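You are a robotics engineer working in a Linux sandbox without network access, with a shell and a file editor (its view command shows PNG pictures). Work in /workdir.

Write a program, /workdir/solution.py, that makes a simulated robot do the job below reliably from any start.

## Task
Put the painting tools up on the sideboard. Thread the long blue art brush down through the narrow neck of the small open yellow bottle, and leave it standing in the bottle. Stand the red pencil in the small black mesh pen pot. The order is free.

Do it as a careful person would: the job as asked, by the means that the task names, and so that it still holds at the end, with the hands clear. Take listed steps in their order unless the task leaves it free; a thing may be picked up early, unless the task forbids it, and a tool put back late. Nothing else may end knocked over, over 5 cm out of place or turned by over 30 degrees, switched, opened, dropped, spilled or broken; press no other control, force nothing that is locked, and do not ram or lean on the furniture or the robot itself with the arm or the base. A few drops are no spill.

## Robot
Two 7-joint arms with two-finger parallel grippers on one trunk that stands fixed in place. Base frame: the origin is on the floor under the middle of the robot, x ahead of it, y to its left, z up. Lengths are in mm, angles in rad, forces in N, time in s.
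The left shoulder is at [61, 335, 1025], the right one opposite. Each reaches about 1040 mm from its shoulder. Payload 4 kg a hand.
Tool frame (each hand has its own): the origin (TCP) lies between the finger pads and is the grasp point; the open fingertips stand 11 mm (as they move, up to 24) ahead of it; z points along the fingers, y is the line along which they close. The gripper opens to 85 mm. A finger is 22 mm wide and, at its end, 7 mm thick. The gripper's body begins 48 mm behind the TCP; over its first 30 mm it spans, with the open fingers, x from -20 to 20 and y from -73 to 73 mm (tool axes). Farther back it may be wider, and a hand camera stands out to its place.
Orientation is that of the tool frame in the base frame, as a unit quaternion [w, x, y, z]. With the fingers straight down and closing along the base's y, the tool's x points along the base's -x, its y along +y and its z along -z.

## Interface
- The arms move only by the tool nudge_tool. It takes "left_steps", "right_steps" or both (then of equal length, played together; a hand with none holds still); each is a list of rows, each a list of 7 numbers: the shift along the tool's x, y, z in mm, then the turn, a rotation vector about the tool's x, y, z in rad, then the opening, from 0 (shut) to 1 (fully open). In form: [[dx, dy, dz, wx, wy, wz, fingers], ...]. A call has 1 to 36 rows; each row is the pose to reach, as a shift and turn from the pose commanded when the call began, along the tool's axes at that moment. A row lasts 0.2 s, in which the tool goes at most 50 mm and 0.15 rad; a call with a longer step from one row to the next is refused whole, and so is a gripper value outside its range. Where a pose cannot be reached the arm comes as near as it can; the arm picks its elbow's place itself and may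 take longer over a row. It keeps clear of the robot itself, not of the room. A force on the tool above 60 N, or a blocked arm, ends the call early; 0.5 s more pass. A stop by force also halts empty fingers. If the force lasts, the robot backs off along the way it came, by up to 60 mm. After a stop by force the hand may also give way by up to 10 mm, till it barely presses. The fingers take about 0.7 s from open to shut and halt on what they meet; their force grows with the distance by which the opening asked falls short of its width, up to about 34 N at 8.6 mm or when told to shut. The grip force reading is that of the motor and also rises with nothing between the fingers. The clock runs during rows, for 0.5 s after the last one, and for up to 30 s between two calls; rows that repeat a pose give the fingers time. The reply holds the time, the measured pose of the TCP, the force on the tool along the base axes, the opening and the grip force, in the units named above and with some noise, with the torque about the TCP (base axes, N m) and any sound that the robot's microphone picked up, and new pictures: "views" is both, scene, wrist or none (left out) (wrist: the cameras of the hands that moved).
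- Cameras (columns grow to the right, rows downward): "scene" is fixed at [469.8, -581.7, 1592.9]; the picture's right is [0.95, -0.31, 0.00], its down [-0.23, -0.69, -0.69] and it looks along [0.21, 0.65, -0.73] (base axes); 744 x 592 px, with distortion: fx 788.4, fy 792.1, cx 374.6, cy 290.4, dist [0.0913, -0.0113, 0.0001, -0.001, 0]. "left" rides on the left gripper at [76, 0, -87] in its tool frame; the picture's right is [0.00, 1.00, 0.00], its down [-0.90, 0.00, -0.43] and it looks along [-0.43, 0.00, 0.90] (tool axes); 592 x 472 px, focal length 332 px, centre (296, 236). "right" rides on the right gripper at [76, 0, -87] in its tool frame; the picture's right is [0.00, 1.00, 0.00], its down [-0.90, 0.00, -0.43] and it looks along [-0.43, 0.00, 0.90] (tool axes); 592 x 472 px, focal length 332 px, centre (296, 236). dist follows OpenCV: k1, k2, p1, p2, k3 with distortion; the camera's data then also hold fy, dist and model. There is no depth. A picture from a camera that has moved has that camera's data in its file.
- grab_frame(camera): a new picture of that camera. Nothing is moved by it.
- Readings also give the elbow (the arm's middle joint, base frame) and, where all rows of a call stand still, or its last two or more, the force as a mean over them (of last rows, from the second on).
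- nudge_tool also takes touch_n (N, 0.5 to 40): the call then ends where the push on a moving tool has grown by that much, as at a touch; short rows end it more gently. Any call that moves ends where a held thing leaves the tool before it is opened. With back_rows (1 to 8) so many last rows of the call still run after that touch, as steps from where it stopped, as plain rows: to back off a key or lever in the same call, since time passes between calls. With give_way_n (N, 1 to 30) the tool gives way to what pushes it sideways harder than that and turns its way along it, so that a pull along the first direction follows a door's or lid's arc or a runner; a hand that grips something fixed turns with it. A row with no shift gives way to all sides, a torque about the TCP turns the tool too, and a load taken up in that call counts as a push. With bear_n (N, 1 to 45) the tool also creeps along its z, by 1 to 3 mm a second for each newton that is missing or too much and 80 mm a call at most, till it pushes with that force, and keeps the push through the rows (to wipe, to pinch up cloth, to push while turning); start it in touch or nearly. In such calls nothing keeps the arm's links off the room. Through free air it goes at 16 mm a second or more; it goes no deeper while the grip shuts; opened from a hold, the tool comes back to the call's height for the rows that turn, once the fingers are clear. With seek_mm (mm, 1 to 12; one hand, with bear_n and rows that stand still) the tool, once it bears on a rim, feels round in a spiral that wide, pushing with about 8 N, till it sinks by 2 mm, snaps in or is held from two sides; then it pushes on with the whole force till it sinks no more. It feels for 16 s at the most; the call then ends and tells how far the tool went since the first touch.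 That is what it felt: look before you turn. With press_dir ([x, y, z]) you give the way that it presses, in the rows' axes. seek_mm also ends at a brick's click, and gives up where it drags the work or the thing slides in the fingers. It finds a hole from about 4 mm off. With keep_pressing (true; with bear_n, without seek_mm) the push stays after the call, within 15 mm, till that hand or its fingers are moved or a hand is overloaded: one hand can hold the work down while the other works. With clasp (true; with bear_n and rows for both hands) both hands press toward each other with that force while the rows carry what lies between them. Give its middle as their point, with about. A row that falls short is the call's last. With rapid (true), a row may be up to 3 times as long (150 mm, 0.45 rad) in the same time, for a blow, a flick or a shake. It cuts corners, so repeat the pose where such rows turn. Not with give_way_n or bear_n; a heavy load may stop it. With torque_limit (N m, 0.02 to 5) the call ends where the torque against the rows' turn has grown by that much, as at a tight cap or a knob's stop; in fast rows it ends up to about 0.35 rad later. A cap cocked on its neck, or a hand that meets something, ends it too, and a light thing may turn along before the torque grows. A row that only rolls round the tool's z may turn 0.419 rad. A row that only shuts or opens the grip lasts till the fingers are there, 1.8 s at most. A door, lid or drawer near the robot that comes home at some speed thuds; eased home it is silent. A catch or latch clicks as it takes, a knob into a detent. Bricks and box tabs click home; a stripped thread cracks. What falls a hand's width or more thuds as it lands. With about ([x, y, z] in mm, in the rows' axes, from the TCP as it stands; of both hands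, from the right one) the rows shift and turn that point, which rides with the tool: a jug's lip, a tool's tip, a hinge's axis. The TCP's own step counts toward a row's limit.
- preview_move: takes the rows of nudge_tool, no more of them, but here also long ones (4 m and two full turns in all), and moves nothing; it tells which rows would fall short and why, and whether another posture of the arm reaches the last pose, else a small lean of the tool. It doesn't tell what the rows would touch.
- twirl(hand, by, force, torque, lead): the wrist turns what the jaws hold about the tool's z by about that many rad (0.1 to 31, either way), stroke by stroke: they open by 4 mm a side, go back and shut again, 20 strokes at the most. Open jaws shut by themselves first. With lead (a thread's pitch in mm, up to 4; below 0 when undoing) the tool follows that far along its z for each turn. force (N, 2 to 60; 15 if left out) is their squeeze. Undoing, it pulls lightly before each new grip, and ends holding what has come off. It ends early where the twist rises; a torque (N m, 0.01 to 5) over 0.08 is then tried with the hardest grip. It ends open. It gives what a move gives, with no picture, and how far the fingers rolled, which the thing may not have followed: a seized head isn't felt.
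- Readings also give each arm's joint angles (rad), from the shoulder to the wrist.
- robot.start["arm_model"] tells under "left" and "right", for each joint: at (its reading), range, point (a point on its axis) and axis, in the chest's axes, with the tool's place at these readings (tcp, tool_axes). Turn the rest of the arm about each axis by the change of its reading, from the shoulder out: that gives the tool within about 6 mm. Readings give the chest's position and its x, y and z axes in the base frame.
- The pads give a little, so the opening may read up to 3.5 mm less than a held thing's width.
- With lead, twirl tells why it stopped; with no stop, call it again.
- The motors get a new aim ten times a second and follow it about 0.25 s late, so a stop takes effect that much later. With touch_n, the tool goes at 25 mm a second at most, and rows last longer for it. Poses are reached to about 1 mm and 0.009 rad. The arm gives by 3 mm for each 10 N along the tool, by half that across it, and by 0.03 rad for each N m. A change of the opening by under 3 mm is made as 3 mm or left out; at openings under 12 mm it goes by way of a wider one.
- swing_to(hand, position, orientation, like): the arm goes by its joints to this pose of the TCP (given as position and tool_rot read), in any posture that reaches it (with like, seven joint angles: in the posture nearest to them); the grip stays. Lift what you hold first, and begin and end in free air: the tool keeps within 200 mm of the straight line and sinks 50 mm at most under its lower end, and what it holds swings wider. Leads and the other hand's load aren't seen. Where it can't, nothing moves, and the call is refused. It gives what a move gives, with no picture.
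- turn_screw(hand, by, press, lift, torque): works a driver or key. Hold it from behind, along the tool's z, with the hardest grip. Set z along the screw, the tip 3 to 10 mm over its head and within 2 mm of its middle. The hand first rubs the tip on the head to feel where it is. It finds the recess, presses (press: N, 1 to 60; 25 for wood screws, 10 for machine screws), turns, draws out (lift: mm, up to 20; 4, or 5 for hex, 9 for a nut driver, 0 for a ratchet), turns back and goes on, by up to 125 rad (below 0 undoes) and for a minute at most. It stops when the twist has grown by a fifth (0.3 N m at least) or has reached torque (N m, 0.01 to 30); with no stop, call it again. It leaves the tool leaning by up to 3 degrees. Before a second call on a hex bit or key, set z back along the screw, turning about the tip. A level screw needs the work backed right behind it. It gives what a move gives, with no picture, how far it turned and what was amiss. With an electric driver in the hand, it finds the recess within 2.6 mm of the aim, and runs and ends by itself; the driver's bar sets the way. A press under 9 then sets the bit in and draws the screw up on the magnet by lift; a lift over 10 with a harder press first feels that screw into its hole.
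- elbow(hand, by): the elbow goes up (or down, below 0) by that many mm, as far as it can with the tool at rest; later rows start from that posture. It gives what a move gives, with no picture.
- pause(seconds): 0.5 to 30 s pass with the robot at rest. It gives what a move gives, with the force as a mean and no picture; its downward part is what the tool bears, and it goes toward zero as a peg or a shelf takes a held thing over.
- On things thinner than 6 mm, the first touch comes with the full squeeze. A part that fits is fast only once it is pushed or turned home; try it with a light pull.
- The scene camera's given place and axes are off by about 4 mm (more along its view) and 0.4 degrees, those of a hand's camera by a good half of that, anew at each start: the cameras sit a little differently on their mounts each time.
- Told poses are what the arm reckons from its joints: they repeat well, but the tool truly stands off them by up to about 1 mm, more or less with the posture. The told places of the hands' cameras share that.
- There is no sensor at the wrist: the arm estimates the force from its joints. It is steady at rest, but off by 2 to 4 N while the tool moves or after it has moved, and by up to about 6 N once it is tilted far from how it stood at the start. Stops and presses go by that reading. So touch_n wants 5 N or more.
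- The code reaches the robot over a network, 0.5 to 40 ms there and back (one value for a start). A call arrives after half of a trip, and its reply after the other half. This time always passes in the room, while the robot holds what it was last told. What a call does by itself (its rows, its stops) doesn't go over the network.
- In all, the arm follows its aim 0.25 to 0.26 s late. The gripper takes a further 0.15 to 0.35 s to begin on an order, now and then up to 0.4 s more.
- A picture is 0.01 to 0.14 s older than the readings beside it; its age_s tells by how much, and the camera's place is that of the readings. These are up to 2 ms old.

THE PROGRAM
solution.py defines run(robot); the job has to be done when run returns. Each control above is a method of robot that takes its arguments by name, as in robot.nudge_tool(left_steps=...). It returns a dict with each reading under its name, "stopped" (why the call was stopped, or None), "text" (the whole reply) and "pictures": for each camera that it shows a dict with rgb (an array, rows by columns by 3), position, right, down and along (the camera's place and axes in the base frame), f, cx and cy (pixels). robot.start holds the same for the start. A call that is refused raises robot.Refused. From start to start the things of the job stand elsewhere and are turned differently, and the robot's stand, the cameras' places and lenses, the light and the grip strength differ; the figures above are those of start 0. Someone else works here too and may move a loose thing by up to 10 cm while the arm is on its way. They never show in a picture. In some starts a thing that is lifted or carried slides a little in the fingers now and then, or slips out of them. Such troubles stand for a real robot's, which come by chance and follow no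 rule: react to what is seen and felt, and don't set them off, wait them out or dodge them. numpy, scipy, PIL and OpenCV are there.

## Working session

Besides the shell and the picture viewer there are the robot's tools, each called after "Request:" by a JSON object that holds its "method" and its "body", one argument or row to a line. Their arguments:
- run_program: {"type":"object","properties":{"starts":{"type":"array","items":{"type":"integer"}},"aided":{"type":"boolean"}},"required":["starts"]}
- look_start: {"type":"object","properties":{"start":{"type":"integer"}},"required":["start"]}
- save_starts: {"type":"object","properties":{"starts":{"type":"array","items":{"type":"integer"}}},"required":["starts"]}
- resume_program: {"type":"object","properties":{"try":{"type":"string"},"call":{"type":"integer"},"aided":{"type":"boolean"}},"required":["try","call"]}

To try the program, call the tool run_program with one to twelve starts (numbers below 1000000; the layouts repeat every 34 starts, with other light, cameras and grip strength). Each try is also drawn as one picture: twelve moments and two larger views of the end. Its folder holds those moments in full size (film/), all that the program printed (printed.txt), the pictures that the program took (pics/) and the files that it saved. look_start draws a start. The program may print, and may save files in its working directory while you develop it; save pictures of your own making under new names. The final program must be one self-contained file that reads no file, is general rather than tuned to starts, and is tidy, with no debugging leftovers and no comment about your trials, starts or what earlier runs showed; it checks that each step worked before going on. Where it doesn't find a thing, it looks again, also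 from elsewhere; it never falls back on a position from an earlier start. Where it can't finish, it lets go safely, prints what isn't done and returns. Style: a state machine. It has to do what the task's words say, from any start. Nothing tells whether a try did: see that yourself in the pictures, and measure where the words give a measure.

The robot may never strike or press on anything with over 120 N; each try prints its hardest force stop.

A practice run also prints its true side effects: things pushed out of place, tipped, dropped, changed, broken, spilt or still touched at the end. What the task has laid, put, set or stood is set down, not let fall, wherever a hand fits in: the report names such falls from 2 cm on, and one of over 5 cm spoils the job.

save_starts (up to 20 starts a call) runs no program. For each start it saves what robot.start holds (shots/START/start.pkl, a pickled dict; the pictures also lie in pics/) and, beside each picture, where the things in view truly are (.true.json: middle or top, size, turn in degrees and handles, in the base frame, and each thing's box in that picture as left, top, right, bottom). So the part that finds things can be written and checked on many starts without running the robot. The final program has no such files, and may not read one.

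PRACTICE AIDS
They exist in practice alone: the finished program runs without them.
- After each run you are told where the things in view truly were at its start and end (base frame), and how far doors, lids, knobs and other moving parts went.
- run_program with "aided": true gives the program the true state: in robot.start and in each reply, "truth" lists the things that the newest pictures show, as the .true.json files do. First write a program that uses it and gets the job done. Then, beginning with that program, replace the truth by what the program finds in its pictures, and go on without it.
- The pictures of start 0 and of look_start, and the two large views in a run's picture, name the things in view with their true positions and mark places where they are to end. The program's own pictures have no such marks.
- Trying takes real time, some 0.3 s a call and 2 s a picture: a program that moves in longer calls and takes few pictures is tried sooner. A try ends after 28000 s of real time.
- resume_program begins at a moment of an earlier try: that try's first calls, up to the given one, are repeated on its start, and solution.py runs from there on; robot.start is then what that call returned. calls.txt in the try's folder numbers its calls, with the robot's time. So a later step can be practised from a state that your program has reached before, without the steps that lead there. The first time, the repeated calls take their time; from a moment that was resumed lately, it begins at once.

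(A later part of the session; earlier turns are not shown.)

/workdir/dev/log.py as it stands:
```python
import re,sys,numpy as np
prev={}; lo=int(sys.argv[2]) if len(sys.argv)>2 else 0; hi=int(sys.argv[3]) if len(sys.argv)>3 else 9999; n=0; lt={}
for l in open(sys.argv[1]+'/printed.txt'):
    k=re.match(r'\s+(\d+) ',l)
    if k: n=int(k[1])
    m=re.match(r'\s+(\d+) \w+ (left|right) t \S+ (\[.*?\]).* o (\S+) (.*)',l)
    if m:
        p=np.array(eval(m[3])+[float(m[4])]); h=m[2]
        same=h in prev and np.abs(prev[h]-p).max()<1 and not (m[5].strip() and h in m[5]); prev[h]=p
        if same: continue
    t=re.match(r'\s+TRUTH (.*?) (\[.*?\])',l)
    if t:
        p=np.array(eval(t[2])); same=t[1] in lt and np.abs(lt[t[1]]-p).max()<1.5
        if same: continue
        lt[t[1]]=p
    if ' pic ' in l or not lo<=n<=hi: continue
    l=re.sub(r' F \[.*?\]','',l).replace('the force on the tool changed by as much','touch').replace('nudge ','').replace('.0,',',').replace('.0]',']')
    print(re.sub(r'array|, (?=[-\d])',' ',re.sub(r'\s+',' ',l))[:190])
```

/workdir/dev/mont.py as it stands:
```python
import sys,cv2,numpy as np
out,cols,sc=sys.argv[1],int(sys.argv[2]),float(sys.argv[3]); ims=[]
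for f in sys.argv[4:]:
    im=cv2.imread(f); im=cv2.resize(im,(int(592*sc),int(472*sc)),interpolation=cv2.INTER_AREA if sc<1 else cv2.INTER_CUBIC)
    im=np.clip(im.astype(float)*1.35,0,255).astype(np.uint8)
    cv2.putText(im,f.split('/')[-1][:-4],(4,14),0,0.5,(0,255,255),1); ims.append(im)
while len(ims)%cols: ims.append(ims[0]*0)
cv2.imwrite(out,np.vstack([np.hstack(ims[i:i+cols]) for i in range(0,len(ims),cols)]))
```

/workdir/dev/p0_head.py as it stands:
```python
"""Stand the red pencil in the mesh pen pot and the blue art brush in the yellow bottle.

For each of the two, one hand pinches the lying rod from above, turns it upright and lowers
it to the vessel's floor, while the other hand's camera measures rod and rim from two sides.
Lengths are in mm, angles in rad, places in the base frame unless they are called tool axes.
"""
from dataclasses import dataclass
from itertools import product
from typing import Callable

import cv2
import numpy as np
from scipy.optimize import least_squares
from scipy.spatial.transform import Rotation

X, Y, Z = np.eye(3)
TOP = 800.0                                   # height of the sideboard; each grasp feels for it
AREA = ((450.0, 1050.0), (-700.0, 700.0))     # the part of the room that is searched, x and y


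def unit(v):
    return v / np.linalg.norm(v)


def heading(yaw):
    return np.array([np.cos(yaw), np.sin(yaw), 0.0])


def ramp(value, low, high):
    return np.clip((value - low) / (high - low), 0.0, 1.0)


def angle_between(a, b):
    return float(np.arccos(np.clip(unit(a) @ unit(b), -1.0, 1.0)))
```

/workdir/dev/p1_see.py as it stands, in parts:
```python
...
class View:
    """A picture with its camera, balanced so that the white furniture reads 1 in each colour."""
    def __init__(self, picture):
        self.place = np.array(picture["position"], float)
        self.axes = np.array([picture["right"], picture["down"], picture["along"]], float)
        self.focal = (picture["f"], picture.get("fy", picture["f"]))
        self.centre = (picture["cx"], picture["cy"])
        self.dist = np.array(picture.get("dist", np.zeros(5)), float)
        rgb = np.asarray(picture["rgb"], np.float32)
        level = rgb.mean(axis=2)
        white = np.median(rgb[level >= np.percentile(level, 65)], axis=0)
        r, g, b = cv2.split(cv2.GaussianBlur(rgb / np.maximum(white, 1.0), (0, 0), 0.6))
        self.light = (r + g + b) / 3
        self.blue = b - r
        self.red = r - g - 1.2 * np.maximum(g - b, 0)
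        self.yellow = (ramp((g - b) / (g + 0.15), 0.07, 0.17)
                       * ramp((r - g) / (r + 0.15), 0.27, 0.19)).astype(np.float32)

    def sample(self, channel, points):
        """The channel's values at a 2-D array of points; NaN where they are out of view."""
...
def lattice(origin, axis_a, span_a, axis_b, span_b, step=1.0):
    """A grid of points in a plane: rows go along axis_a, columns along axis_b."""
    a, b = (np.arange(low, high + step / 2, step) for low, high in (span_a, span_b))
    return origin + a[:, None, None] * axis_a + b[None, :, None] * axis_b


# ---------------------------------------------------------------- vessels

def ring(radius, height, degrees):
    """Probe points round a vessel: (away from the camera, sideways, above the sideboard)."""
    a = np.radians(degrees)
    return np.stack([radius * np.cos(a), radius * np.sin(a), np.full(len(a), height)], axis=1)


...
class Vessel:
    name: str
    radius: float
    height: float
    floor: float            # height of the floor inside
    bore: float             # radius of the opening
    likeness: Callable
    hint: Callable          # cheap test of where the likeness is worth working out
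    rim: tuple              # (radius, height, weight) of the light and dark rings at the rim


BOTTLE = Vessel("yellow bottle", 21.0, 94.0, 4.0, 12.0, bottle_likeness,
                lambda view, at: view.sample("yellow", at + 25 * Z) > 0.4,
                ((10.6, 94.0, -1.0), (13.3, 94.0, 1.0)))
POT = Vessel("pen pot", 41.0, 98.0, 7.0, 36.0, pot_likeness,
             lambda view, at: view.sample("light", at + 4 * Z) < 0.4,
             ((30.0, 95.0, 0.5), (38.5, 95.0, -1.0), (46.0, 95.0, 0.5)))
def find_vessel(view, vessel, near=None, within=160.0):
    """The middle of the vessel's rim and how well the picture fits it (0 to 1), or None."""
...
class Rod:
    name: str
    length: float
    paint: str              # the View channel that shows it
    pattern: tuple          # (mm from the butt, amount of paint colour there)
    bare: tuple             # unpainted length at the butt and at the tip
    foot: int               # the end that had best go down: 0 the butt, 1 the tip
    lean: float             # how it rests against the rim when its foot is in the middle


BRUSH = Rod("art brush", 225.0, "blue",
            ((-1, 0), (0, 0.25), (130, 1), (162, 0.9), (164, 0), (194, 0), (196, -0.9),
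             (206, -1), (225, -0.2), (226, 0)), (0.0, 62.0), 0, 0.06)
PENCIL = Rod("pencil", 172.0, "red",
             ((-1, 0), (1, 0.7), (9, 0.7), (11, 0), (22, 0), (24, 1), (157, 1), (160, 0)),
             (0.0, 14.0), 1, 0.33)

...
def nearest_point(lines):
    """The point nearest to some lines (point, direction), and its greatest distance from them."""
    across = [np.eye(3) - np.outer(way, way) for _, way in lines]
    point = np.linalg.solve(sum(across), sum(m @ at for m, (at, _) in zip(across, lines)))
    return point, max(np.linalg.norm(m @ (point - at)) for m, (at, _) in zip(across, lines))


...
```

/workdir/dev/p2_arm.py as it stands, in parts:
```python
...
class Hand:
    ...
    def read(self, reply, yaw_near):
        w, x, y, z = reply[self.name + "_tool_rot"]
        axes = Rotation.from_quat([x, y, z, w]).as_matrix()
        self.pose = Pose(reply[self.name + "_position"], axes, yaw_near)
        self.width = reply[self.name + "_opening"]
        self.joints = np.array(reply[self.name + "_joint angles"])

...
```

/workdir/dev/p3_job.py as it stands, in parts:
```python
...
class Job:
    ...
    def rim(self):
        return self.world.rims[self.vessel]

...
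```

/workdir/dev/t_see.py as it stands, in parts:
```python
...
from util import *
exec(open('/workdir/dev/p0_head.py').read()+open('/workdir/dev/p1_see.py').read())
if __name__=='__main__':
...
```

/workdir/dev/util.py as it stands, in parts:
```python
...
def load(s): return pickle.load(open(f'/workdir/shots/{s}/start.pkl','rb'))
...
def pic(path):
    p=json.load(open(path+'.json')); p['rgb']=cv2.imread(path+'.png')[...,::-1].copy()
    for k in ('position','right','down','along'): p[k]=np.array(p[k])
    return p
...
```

```bash
cd /workdir; python3 dev/log.py runs/005_start26 0 60 | grep -v -e nearest -e find_ | cut -c1-120
```

```text
 TRUTH pencil [730 -170 804] 0.0 0 [800 808] 
 TRUTH pen pot [800 -270 849] 0.0 0 [800 898] 
 TRUTH art brush [750 120 805] 0.0 0 [800 810] 
 TRUTH gum bottle [770 -30 847] 0.0 0 [800 894] 
pencil: locate 
pencil: approach 
 3 swing left t 8.6 [450 335.2 1099.6] q [-0 -0.2 -0 2 -0 0.7 0.1] el [-28 331 1436] o 85.3 
 3 swing right t 8.6 [381.9 -256.8 1114.4] q [2.2 -0.5 1.3 1.6 0.5 1.7 2.3] el [184 -499 1390] o 85.3 
 4 right t 11.5 [687.6 -176.2 952.6] q [3 -1.1 1.9 0.8 1 1.7 2.5] el [433 -355 1219] o 85.3 
pencil: descend 
 7 right t 13.6 [680.7 -173.9 869.6] q [3 -1.2 1.9 1 1 1.5 2.4] el [443 -380 1191] o 33.8 
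pencil: pinch 
 10 right t 15.4 [680.7 -174.2 834.1] q [3 -1.2 2 1 1.1 1.5 2.4] el [449 -384 1175] o 33.8 
 11 right t 18.7 [679.7 -173.4 823.2] q [3 -1.2 2 1 1.1 1.4 2.4] el [451 -386 1170] o 33.8 stopped in row 14 (right hand
 12 right t 19.6 [680.2 -173.2 824.7] q [3 -1.2 2 1 1.1 1.4 2.4] el [451 -385 1170] o 33.8 
 13 right t 21.2 [680.3 -173.2 825.2] q [3 -1.2 2 1 1.1 1.4 2.4] el [451 -386 1171] o 6.8 
 TRUTH pencil [730 -173 804] 0.0 17 [799 809] 
pencil: lift 
 14 right t 22.5 [679.7 -174 849.4] q [3 -1.2 1.9 1 1.1 1.5 2.4] el [447 -384 1182] o 6.8 
 TRUTH pencil [730 -173 828] 0.0 17 [823 833] 
 15 right t 23.8 [680.6 -173.5 953.3] q [3 -1.1 1.9 0.8 1 1.7 2.5] el [431 -361 1221] o 6.8 
 TRUTH pencil [730 -173 932] 0.0 17 [927 937] 
pencil: carry 
 TRUTH pencil [638 -201 932] -146.0 17 [927 937] 
 TRUTH pencil [632 -185 932] -166.0 17 [927 936] 
 19 right t 36.8 [784.5 -278.7 1067.8] q [2.4 -1.4 1.7 2 3.1 1.2 -1.7] el [376 -595 1111] o 6.8 
 TRUTH pencil [805 -277 1018] 105.0 90 [932 1104] 
 21 right t 38.3 [786.3 -283.8 1067.3] q [2.2 -1.6 1.4 1.9 2.9 0.6 -1.3] el [326 -656 1023] o 6.8 
 TRUTH pencil [806 -275 1017] 152.0 90 [931 1103] 
 22 swing left t 44.9 [749 -85.3 1089.8] q [0.2 0.9 0 1 1.7 -1 -1.3] el [378 265 1293] o 85.3 
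pencil: align 
 24 left t 46.2 [748.9 -84.8 1004] q [0.2 1 -0 1.1 1.6 -1 -1.1] el [404 267 1259] o 85.3 
 26 left t 49.0 [638.9 -166.5 1003.9] q [1.1 0.7 0.4 1.8 -0.1 -0.5 -0.2] el [202 81 1333] o 85.3 
 28 right t 50.4 [779.9 -277.1 1055.9] q [2.2 -1.7 1.4 1.9 2.9 0.7 -1.3] el [331 -651 991] o 6.8 
 TRUTH pencil [800 -270 1006] -47.0 91 [920 1092] 
 30 left t 52.9 [749.3 -84.9 1003.5] q [0.3 1 0.2 1.1 1.5 -1.1 -1.1] el [398 236 1257] o 85.3 
pencil: enter 
 32 right t 56.7 [780.7 -278.8 1011.8] q [2.3 -1.8 1.4 1.9 3 0.7 -1.1] el [325 -639 916] o 6.8 
 TRUTH pencil [801 -271 962] -16.0 90 [876 1048] 
 34 left t 59.1 [639.3 -166.4 1004.2] q [1.2 0.8 0.6 1.8 0 -0.5 -0.4] el [185 62 1324] o 85.3 
pencil: lower 
 36 right t 62.7 [779.5 -278.7 957.6] q [2.2 -2 1.4 1.9 3.1 0.6 -1.1] el [309 -629 865] o 6.5 
 TRUTH pencil [799 -271 908] -12.0 90 [822 994] 
 37 right t 68.1 [779.1 -278.9 939.6] q [2.2 -2 1.4 1.9 3.1 0.6 -1] el [300 -621 837] o 6.5 stopped in row 24 (right han
 TRUTH pencil [799 -271 890] 26.0 91 [804 976] 
pencil: release 
 38 right t 70.2 [824.1 -261.8 940] q [2.4 -1.6 1.5 1.7 2.5 0.7 -1] el [366 -619 1012] o 6.5 
 TRUTH pencil [827 -260 886] -159.0 72 [803 969] 
 TRUTH pen pot [801 -268 849] 0.0 0 [800 898] 
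 39 right t 71.5 [824.1 -261.8 940.1] q [2.4 -1.6 1.5 1.7 2.5 0.7 -1] el [366 -619 1012] o 15.8 
 40 right t 72.8 [824.1 -261.9 940] q [2.4 -1.6 1.5 1.7 2.5 0.7 -1] el [366 -619 1012] o 33.8 
 41 right t 74.9 [744.5 -292.6 970.5] q [2.2 -1.6 1.5 2 2.5 0.8 -1] el [313 -667 1034] o 33.8 
pencil: verify 
 43 left t 77.2 [749.7 -85.2 1004.2] q [0.3 1 0.3 1.1 1.4 -1.1 -1.1] el [394 215 1253] o 85.3 
 45 left t 78.8 [749.2 -85.1 1099.9] q [0.4 0.9 0.3 1 1.5 -1.2 -1.4] el [368 221 1290] o 85.3 
 46 swing left t 85.0 [449.7 335.3 1100] q [-0 -0.2 0 2 -0 0.7 0] el [-29 335 1436] o 85.3 
 47 right t 86.5 [744.3 -291.6 1100.5] q [2.2 -1.3 1.3 1.9 2.1 0.7 -0.9] el [294 -653 1159] o 33.8 
 48 right t 88.1 [744.3 -291.5 1100.3] q [2.2 -1.3 1.3 1.9 2.1 0.7 -0.9] el [294 -653 1159] o 85.3 
 49 swing right t 94.8 [450 -327.6 1100.3] q [0 -0.2 0 2 0 0.7 -0] el [-28 -339 1436] o 85.3 
art brush: locate 
art brush: approach 
 52 left t 98.6 [776.6 112.9 953.9] q [0.3 1.1 -0.1 0.4 0.1 1.5 -0.3] el [416 227 1223] o 85.3 
art brush: descend 
 55 left t 101.0 [771.4 118.2 869.1] q [0.3 1.2 -0.1 0.4 0.1 1.4 -0.3] el [437 226 1180] o 34.6 
art brush: pinch 
 58 left t 102.7 [768.7 118.1 834.2] q [0.3 1.2 -0.1 0.4 0.1 1.4 -0.3] el [442 227 1167] o 34.6 
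 59 left t 106.2 [769.2 117.5 823.7] q [0.3 1.2 -0.1 0.4 0.1 1.4 -0.3] el [444 224 1159] o 34.6 stopped in row 15 (left 
 60 left t 107.1 [769.4 117.6 825.1] q [0.3 1.2 -0.1 0.4 0.1 1.4 -0.3] el [444 224 1160] o 34.6 
```

```bash
cd /workdir; python3 - <<'E'
import pickle,numpy as np
for s in range(0,40):
    d=pickle.load(open(f'shots/{s}/start.pkl','rb'))
    print(s,np.round(d['left_joint angles'],1),np.round(d['left_position']),'|',np.round(d['right_joint angles'],1),np.round(d['right_position']),np.round(d['pictures']['scene']['position']))
E
```

```text
0 [ 0.1  0.3 -0.6  1.3  0.2  1.6  2.5] [ 440.  135. 1124.] | [-0.3  0.3 -0.9  1.4  0.2  1.5  2.6] [ 418. -193. 1116.] [ 470. -582. 1593.]
1 [-0.   0.3 -0.6  1.3  0.1  1.6  2.6] [ 430.  165. 1130.] | [0.5 0.  0.  1.3 0.  1.8 2.6] [ 328. -183. 1215.] [ 708.  652. 1966.]
2 [ 0.   0.3 -0.6  1.4  0.2  1.5  2.5] [ 438.  140. 1089.] | [ 0.5 -0.  -0.   1.4  0.   1.7  2.6] [ 330. -180. 1187.] [ 810.  917. 1664.]
3 [ 0.5  0.1 -0.1  1.3  0.   1.7  2.5] [ 358.  117. 1166.] | [0.5 0.  0.  1.4 0.  1.7 2.6] [ 340. -162. 1180.] [ 794. -491. 1675.]
4 [ 0.5  0.2 -0.2  1.2  0.   1.7  2.5] [ 362.  104. 1183.] | [-0.   0.3 -0.6  1.3  0.2  1.6  2.6] [ 431. -161. 1145.] [ 834.  632. 1422.]
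5 [0.6 0.1 0.  1.3 0.  1.8 2.6] [ 345.  149. 1195.] | [ 0.5  0.1 -0.1  1.3  0.   1.8  2.6] [ 351. -136. 1195.] [ 681. -553. 1650.]
6 [ 0.2  0.3 -0.4  1.2  0.1  1.6  2.5] [ 444.  120. 1132.] | [-0.9  0.6 -1.6  1.4  0.6  1.7  2.5] [ 436. -323. 1126.] [ 754.  589. 1901.]
7 [ 0.3  0.1 -0.4  1.4  0.   1.6  2.5] [ 352.  133. 1152.] | [-0.5  0.3 -1.2  1.4  0.3  1.6  2.5] [ 413. -200. 1115.] [ 540.  521. 1621.]
8 [-0.1  0.2 -0.6  1.4  0.1  1.5  2.6] [ 419.  188. 1112.] | [ 0.   0.3 -0.7  1.4  0.2  1.5  2.5] [ 438. -141. 1089.] [ 587.  606. 1557.]
9 [ 0.1  0.3 -0.5  1.2  0.2  1.6  2.5] [ 440.  134. 1139.] | [-0.6  0.3 -1.2  1.4  0.2  1.7  2.6] [ 403. -222. 1156.] [ 839. -609. 1576.]
10 [ 0.2  0.1 -0.4  1.4  0.   1.7  2.6] [ 343.  155. 1164.] | [ 0.6  0.1 -0.   1.3  0.   1.8  2.6] [ 347. -146. 1206.] [ 616.  485. 1656.]
11 [ 0.4  0.4 -0.3  1.2  0.1  1.6  2.5] [ 451.   88. 1116.] | [-0.9  0.4 -1.7  1.5  0.4  1.7  2.4] [ 381. -257. 1138.] [ 826.  499. 1478.]
12 [ 0.1  0.2 -0.4  1.3  0.1  1.7  2.7] [ 418.  190. 1156.] | [-0.4  0.2 -0.9  1.3  0.2  1.7  2.6] [ 411. -206. 1157.] [ 796.  583. 1555.]
13 [ 0.1  0.3 -0.5  1.4  0.2  1.5  2.5] [ 443.  125. 1089.] | [ 2.3 -0.3  1.6  1.4  0.3  1.7  2.5] [ 401. -225. 1168.] [ 796.  403. 1669.]
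14 [-0.   0.3 -0.7  1.3  0.2  1.6  2.5] [ 438.  141. 1124.] | [-0.6  0.2 -1.2  1.4  0.2  1.7  2.6] [ 396. -233. 1156.] [ 727. -526. 1653.]
15 [-0.1  0.3 -0.6  1.4  0.2  1.5  2.6] [ 427.  172. 1115.] | [ 0.6  0.1 -0.   1.3  0.   1.8  2.6] [ 347. -145. 1195.] [ 766.  594. 1514.]
16 [ 0.5  0.2 -0.2  1.3  0.   1.7  2.5] [ 361.  109. 1162.] | [-0.2  0.3 -0.9  1.5  0.2  1.5  2.5] [ 426. -173. 1089.] [ 826.  611. 1460.]
17 [ 0.   0.3 -0.6  1.3  0.2  1.6  2.6] [ 432.  158. 1136.] | [ 0.7 -0.   0.2  1.4  0.   1.8  2.7] [ 324. -191. 1205.] [ 790. -554. 1632.]
18 [-0.7  0.4 -1.5  1.5  0.4  1.6  2.4] [ 399.  228. 1117.] | [ 0.2  0.4 -0.4  1.2  0.1  1.6  2.5] [ 448. -105. 1117.] [ 795.  774. 1913.]
19 [ 0.6  0.1 -0.   1.3  0.   1.8  2.6] [ 348.  140. 1193.] | [ 0.3  0.  -0.2  1.4  0.   1.7  2.6] [ 336. -169. 1174.] [ 646.  585. 1558.]
20 [ 0.6  0.1 -0.   1.3  0.   1.8  2.6] [ 348.  143. 1193.] | [-0.1  0.2 -0.6  1.3  0.1  1.7  2.6] [ 423. -181. 1152.] [ 799. -652. 1524.]
21 [ 0.6  0.1 -0.   1.4  0.   1.7  2.5] [ 357.  120. 1162.] | [-0.8  0.4 -1.5  1.4  0.4  1.7  2.5] [ 394. -237. 1146.] [ 653. -576. 1663.]
22 [ 0.5  0.1 -0.   1.3  0.   1.8  2.6] [ 343.  154. 1197.] | [0.5 0.  0.  1.3 0.  1.8 2.6] [ 331. -178. 1214.] [ 809.  479. 1622.]
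23 [-0.   0.3 -0.7  1.4  0.2  1.5  2.5] [ 437.  143. 1089.] | [-0.1  0.2 -0.6  1.4  0.1  1.6  2.6] [ 422. -182. 1132.] [ 680. -624. 1564.]
24 [ 0.5  0.1 -0.2  1.4  0.   1.6  2.5] [ 359.  113. 1151.] | [-0.8  0.4 -1.5  1.5  0.4  1.7  2.5] [ 392. -241. 1140.] [ 620. -660. 1624.]
25 [ 0.6  0.2 -0.1  1.3  0.   1.7  2.5] [ 362.  101. 1167.] | [-0.4  0.2 -1.   1.4  0.2  1.6  2.6] [ 412. -204. 1138.] [ 746.  518. 1600.]
26 [-0.   0.3 -0.6  1.4  0.2  1.5  2.5] [ 434.  153. 1089.] | [ 2.2 -0.5  1.3  1.6  0.5  1.7  2.3] [ 382. -257. 1114.] [ 789. -584. 1647.]
27 [-0.3  0.3 -1.   1.5  0.3  1.5  2.5] [ 425.  175. 1089.] | [ 0.6  0.1  0.1  1.4 -0.   1.7  2.6] [ 343. -155. 1185.] [ 728.  654. 1514.]
28 [-0.6  0.1 -0.9  1.5  0.1  1.6  2.8] [ 383.  255. 1143.] | [ 0.7  0.2 -0.   1.2  0.   1.7  2.5] [ 364.  -92. 1179.] [ 756.  726. 1466.]
29 [ 0.5 -0.  -0.   1.4  0.   1.7  2.7] [ 324.  190. 1187.] | [ 0.6  0.1 -0.   1.2  0.   1.8  2.5] [ 356. -121. 1195.] [ 807. -454. 1633.]
30 [ 0.   0.1 -0.3  1.5  0.   1.6  2.8] [ 402.  223. 1130.] | [ 0.6  0.1 -0.   1.4  0.   1.7  2.5] [ 353. -130. 1164.] [ 760. -468. 1669.]
31 [ 0.3  0.4 -0.4  1.3  0.1  1.5  2.5] [ 453.   81. 1089.] | [-0.8  0.2 -1.3  1.5  0.2  1.6  2.7] [ 390. -244. 1132.] [ 659. -712. 1558.]
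32 [ 0.6  0.2 -0.   1.4  0.   1.6  2.5] [ 361.  105. 1152.] | [-0.4  0.2 -1.   1.3  0.2  1.7  2.6] [ 406. -217. 1174.] [ 786.  765. 1846.]
33 [-0.1  0.2 -0.6  1.4  0.1  1.6  2.7] [ 412.  203. 1144.] | [ 0.6  0.1 -0.   1.4  0.   1.6  2.5] [ 353. -131. 1159.] [ 776.  647. 1504.]
34 [-0.2  0.3 -0.8  1.5  0.2  1.5  2.6] [ 425.  176. 1089.] | [-0.6  0.3 -1.2  1.4  0.3  1.7  2.6] [ 406. -217. 1151.] [ 701.  615. 1484.]
35 [ 0.1  0.3 -0.4  1.3  0.1  1.6  2.6] [ 430.  162. 1140.] | [-0.4  0.3 -1.   1.4  0.2  1.6  2.6] [ 416. -196. 1142.] [ 756. -494. 1665.]
36 [ 0.6  0.1 -0.   1.3  0.   1.7  2.6] [ 344.  152. 1188.] | [ 0.2  0.1 -0.4  1.4  0.   1.7  2.6] [ 343. -156. 1163.] [ 820. -589. 1584.]
37 [ 0.1  0.3 -0.5  1.3  0.2  1.6  2.5] [ 440.  134. 1129.] | [-0.5  0.3 -1.2  1.4  0.3  1.6  2.5] [ 414. -201. 1120.] [ 700.  598. 1504.]
38 [ 0.6  0.1 -0.   1.3  0.   1.7  2.5] [ 357.  119. 1182.] | [-0.6  0.3 -1.3  1.5  0.3  1.6  2.5] [ 405. -218. 1111.] [ 816. -641. 1527.]
39 [ 0.1  0.3 -0.5  1.4  0.2  1.5  2.5] [ 440.  132. 1089.] | [-0.3  0.3 -1.   1.5  0.3  1.5  2.5] [ 422. -183. 1089.] [ 760.  832. 1761.]
```

```bash
cd /workdir/dev; mkdir -p old; cp p*.py old/; python3 - <<'E'
import re
s=open('p0_head.py').read()
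s=s.replace('from dataclasses import dataclass\n','from contextlib import suppress\nfrom dataclasses import dataclass\n')
open('p0_head.py','w').write(s)

s=open('p1_see.py').read()
s=s.replace('''                       * ramp((r - g) / (r + 0.15), 0.27, 0.19)).astype(np.float32)
''','''                       * ramp((r - g) / (r + 0.15), 0.27, 0.19)).astype(np.float32)
        self.rims = {}          # vessel: where this picture shows the middle of its rim
''')
s=s.replace('''

# ---------------------------------------------------------------- vessels
''','''

def bare_top(views):
    """A function that tells how far points on the sideboard are from its edges and its things."""
    grid = lattice(TOP * Z, X, AREA[0], Y, AREA[1], 2.0)
    bare = np.zeros(grid.shape[:2], bool)
    for view in views:
        light, blue = (np.nan_to_num(view.sample(channel, grid)) for channel in ("light", "blue"))
        edges = cv2.morphologyEx(light, cv2.MORPH_GRADIENT, np.ones((4, 4), np.uint8))
        bare |= (light > 0.55) & (edges < 0.1) & (np.abs(blue) < 0.1)
    distance = 2.0 * cv2.distanceTransform(bare.astype(np.uint8), cv2.DIST_L2, 3)

    def clearance(points):
        cells = np.clip((points - grid[0, 0])[:, :2] / 2.0, 0, np.array(bare.shape) - 1).astype(int)
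        return float(distance[cells[:, 0], cells[:, 1]].min())

    return clearance


# ---------------------------------------------------------------- vessels
''')
s=s.replace('''    bore: float             # radius of the opening
    likeness''','''    bore: float             # radius of the opening
    shows: float            # how far below the rim a rod inside can be seen
    perch: float            # a rod's foot is set this far from the middle,
    lean: float             # and it meets the rim on that side at this angle
    likeness''')
s=s.replace('Vessel("yellow bottle", 21.0, 94.0, 4.0, 12.0, bottle_likeness,','Vessel("yellow bottle", 21.0, 94.0, 4.0, 12.0, 0.0, 0.0, 0.06, bottle_likeness,')
s=s.replace('Vessel("pen pot", 41.0, 98.0, 7.0, 36.0, pot_likeness,','Vessel("pen pot", 41.0, 98.0, 5.0, 36.0, 40.0, 14.0, 0.17, pot_likeness,')
s=s.replace('''    rim: tuple              # (radius, height, weight) of the light and dark rings at the rim
''','''    rim: tuple              # (radius, height, weight) of the light and dark rings at the rim

    @property
    def depth(self):
        return self.height - self.floor
''')
s=s.replace('''    lean: float             # how it rests against the rim when its foot is in the middle
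''','')
s=s.replace("(0.0, 62.0), 0, 0.06)","(0.0, 62.0), 0)").replace("(0.0, 14.0), 1, 0.33)","(0.0, 14.0), 1)")
s=s.replace('''    point = np.linalg.solve(sum(across), sum(m @ at for m, (at, _) in zip(across, lines)))
''','''    point = np.linalg.pinv(sum(across)) @ sum(m @ at for m, (at, _) in zip(across, lines))
''')
s+='''

def standing_fit(views, rod, vessel, needed):
    """How well (0 to 1) so many of the views agree that the rod has its foot on the vessel's
    floor and leans on its rim. Every such pose is tried, with either end down."""
    views = [view for view in views if vessel in view.rims]
    if len(views) < needed:
        return 0.0
    inner = vessel.radius - 4.0
    feet = lattice(-vessel.depth * Z, X, (-inner, inner), Y, (-inner, inner), 3.0).reshape(-1, 3)
    feet = feet[np.linalg.norm(feet[:, :2], axis=1) <= inner, None]
    ups = ring(vessel.bore - 4.0, 0.0, np.arange(0, 360, 7.5)) - feet
    ups /= np.linalg.norm(ups, axis=2, keepdims=True)
    along = np.arange(vessel.depth - vessel.shows + 4.0, rod.length + 30.0, 4.0)
    points = (feet[:, :, None] + along[:, None] * ups[:, :, None]).reshape(-1, len(along), 3)
    shown = np.array([view.sample(rod.paint, view.rims[vessel] + points) > 0.08 for view in views])
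    best = 0.0
    for from_butt in (along, rod.length - along):
        painted = np.interp(from_butt, *zip(*rod.pattern)) > 0.2
        beyond = np.abs(along - along[painted][-1] - 22.0) < 12.0
        fits = shown[..., painted].mean(axis=2) - shown[..., beyond].mean(axis=2)
        best = max(best, np.sort(fits, axis=0)[-needed].max())
    return float(best)
'''
open('p1_see.py','w').write(s)
E
cat t_see.py | head -20
cat > t_stand.py <<'E'
import sys,glob,time
sys.path.insert(0,'/workdir/dev')
from util import pic
exec(open('/workdir/dev/p0_head.py').read()+open('/workdir/dev/p1_see.py').read())
def V(path):
    v=View(pic(path))
    for ves in (BOTTLE,POT):
        f=find_vessel(v,ves)
        if f and f[1]>0.7: v.rims[ves]=f[0]
    return v
if __name__=='__main__':
  d=sys.argv[1]
  for grp in sys.argv[2:]:
    vs=[V(glob.glob(f'{d}/pics/{n}_*.png')[0][:-4]) for n in grp.split(',')]
    for rod,ves in ((PENCIL,POT),(BRUSH,BOTTLE)):
        t=time.time()
        print(grp,rod.name,'single',[round(standing_fit([v],rod,ves,1),2) if ves in v.rims else None for v in vs],'two',round(standing_fit(vs,rod,ves,2),2),round(time.time()-t,1))
E
cd ..; python3 dev/t_stand.py runs/005_start1 053,055 067,068,069 001,006; ls runs/005_start1/pics/*.png | tail -12;  ls runs/005_start26/pics/*.png | xargs -n1 basename | tr '\n' ' '
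```

```text
import sys,time; sys.path.insert(0,'/workdir/dev')
from util import *
exec(open('/workdir/dev/p0_head.py').read()+open('/workdir/dev/p1_see.py').read())
if __name__=='__main__':
  for s in map(int,sys.argv[2:]):
    d=load(s); T=truth(s)
    for c in sys.argv[1].split(','):
        t=time.time(); v=View(d['pictures'][c]); out=f'{s:3d} {c[:2]} '
        for ves,n in ((BOTTLE,'gum bottle'),(POT,'pen pot')):
            r=find_vessel(v,ves)
            out+= '|      none      ' if r is None else '|%5.0f %5.0f %.2f'%(*(r[0][:2]-T[n]['centre'][:2]),r[1])
        for rod,n in ((BRUSH,'art brush'),(PENCIL,'pencil')):
            r=find_lying(v,rod)
            out+= '|         none          ' if r is None else '|%5.0f %5.0f %6.1f %.2f'%(*(r.ends.mean(0)[:2]-T[n]['centre'][:2]),np.degrees(np.arctan2(*(r.ends[1]-r.ends[0])[1::-1])),r.fit)
        print(out,'%.1fs'%(time.time()-t))
053,055 pencil single [0.92, 1.0] two 0.88 0.6
053,055 art brush single [None, None] two 0.0 0.0
067,068,069 pencil single [1.0, None, None] two 0.0 0.1
067,068,069 art brush single [0.0, 0.0, None] two 0.0 0.1
001,006 pencil single [0.0, 0.0] two 0.0 0.5
001,006 art brush single [0.0, None] two 0.0 0.0
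runs/005_start1/pics/245_left.png
runs/005_start1/pics/246_scene.png
runs/005_start1/pics/248_left.png
runs/005_start1/pics/249_scene.png
runs/005_start1/pics/264_right.png
runs/005_start1/pics/266_right.png
runs/005_start1/pics/268_right.png
runs/005_start1/pics/270_right.png
runs/005_start1/pics/273_right.png
runs/005_start1/pics/275_right.png
runs/005_start1/pics/282_right.png
runs/005_start1/pics/285_right.png
000_left.png 000_right.png 000_scene.png 001_scene.png 006_right.png 007_scene.png 009_right.png 010_scene.png 031_left.png 033_left.png 036_left.png 038_left.png 041_left.png 043_left.png 053_left.png 055_left.png 063_scene.png 066_left.png 067_scene.png 069_left.png 070_scene.png 087_right.png 089_right.png 091_right.png 094_right.png 096_right.png 098_right.png 107_right.png 109_right.png 
```

```bash
cd /workdir; python3 dev/t_stand.py runs/005_start1 282,285 ; python3 dev/t_stand.py runs/005_start26 053,055 107,109 041,043 096,098; python3 - <<'E'
import sys; sys.path.insert(0,'dev')
from t_stand import *
for n in ('067_scene','068_left','069_right','072_right'):
    v=View(pic('runs/005_start1/pics/'+n)); print(n,find_vessel(v,POT),find_vessel(v,BOTTLE))
E
python3 dev/mont.py dev/o.png 2 1 runs/005_start1/pics/067_scene.png runs/005_start1/pics/068_left.png runs/005_start1/pics/069_right.png runs/005_start1/pics/285_right.png
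```

```text
282,285 pencil single [None, None] two 0.0 0.0
282,285 art brush single [1.0, 1.0] two 1.0 0.1
053,055 pencil single [1.0, 1.0] two 0.96 0.5
053,055 art brush single [None, None] two 0.0 0.0
107,109 pencil single [1.0, None] two 0.0 0.1
107,109 art brush single [1.0, 1.0] two 1.0 0.1
041,043 pencil single [1.0, 1.0] two 0.23 0.4
041,043 art brush single [None, None] two 0.0 0.0
096,098 pencil single [None, 1.0] two 0.0 0.1
096,098 art brush single [1.0, 1.0] two 0.82 0.1
067_scene (array([ 759.6, -222.7,  898. ]), 0.9186530709266663) (array([728.1,  20.3, 894. ]), 0.8480191230773926)
068_left None (array([714.6,  29.3, 894. ]), 0.7623953223228455)
069_right None None
072_right None None
```

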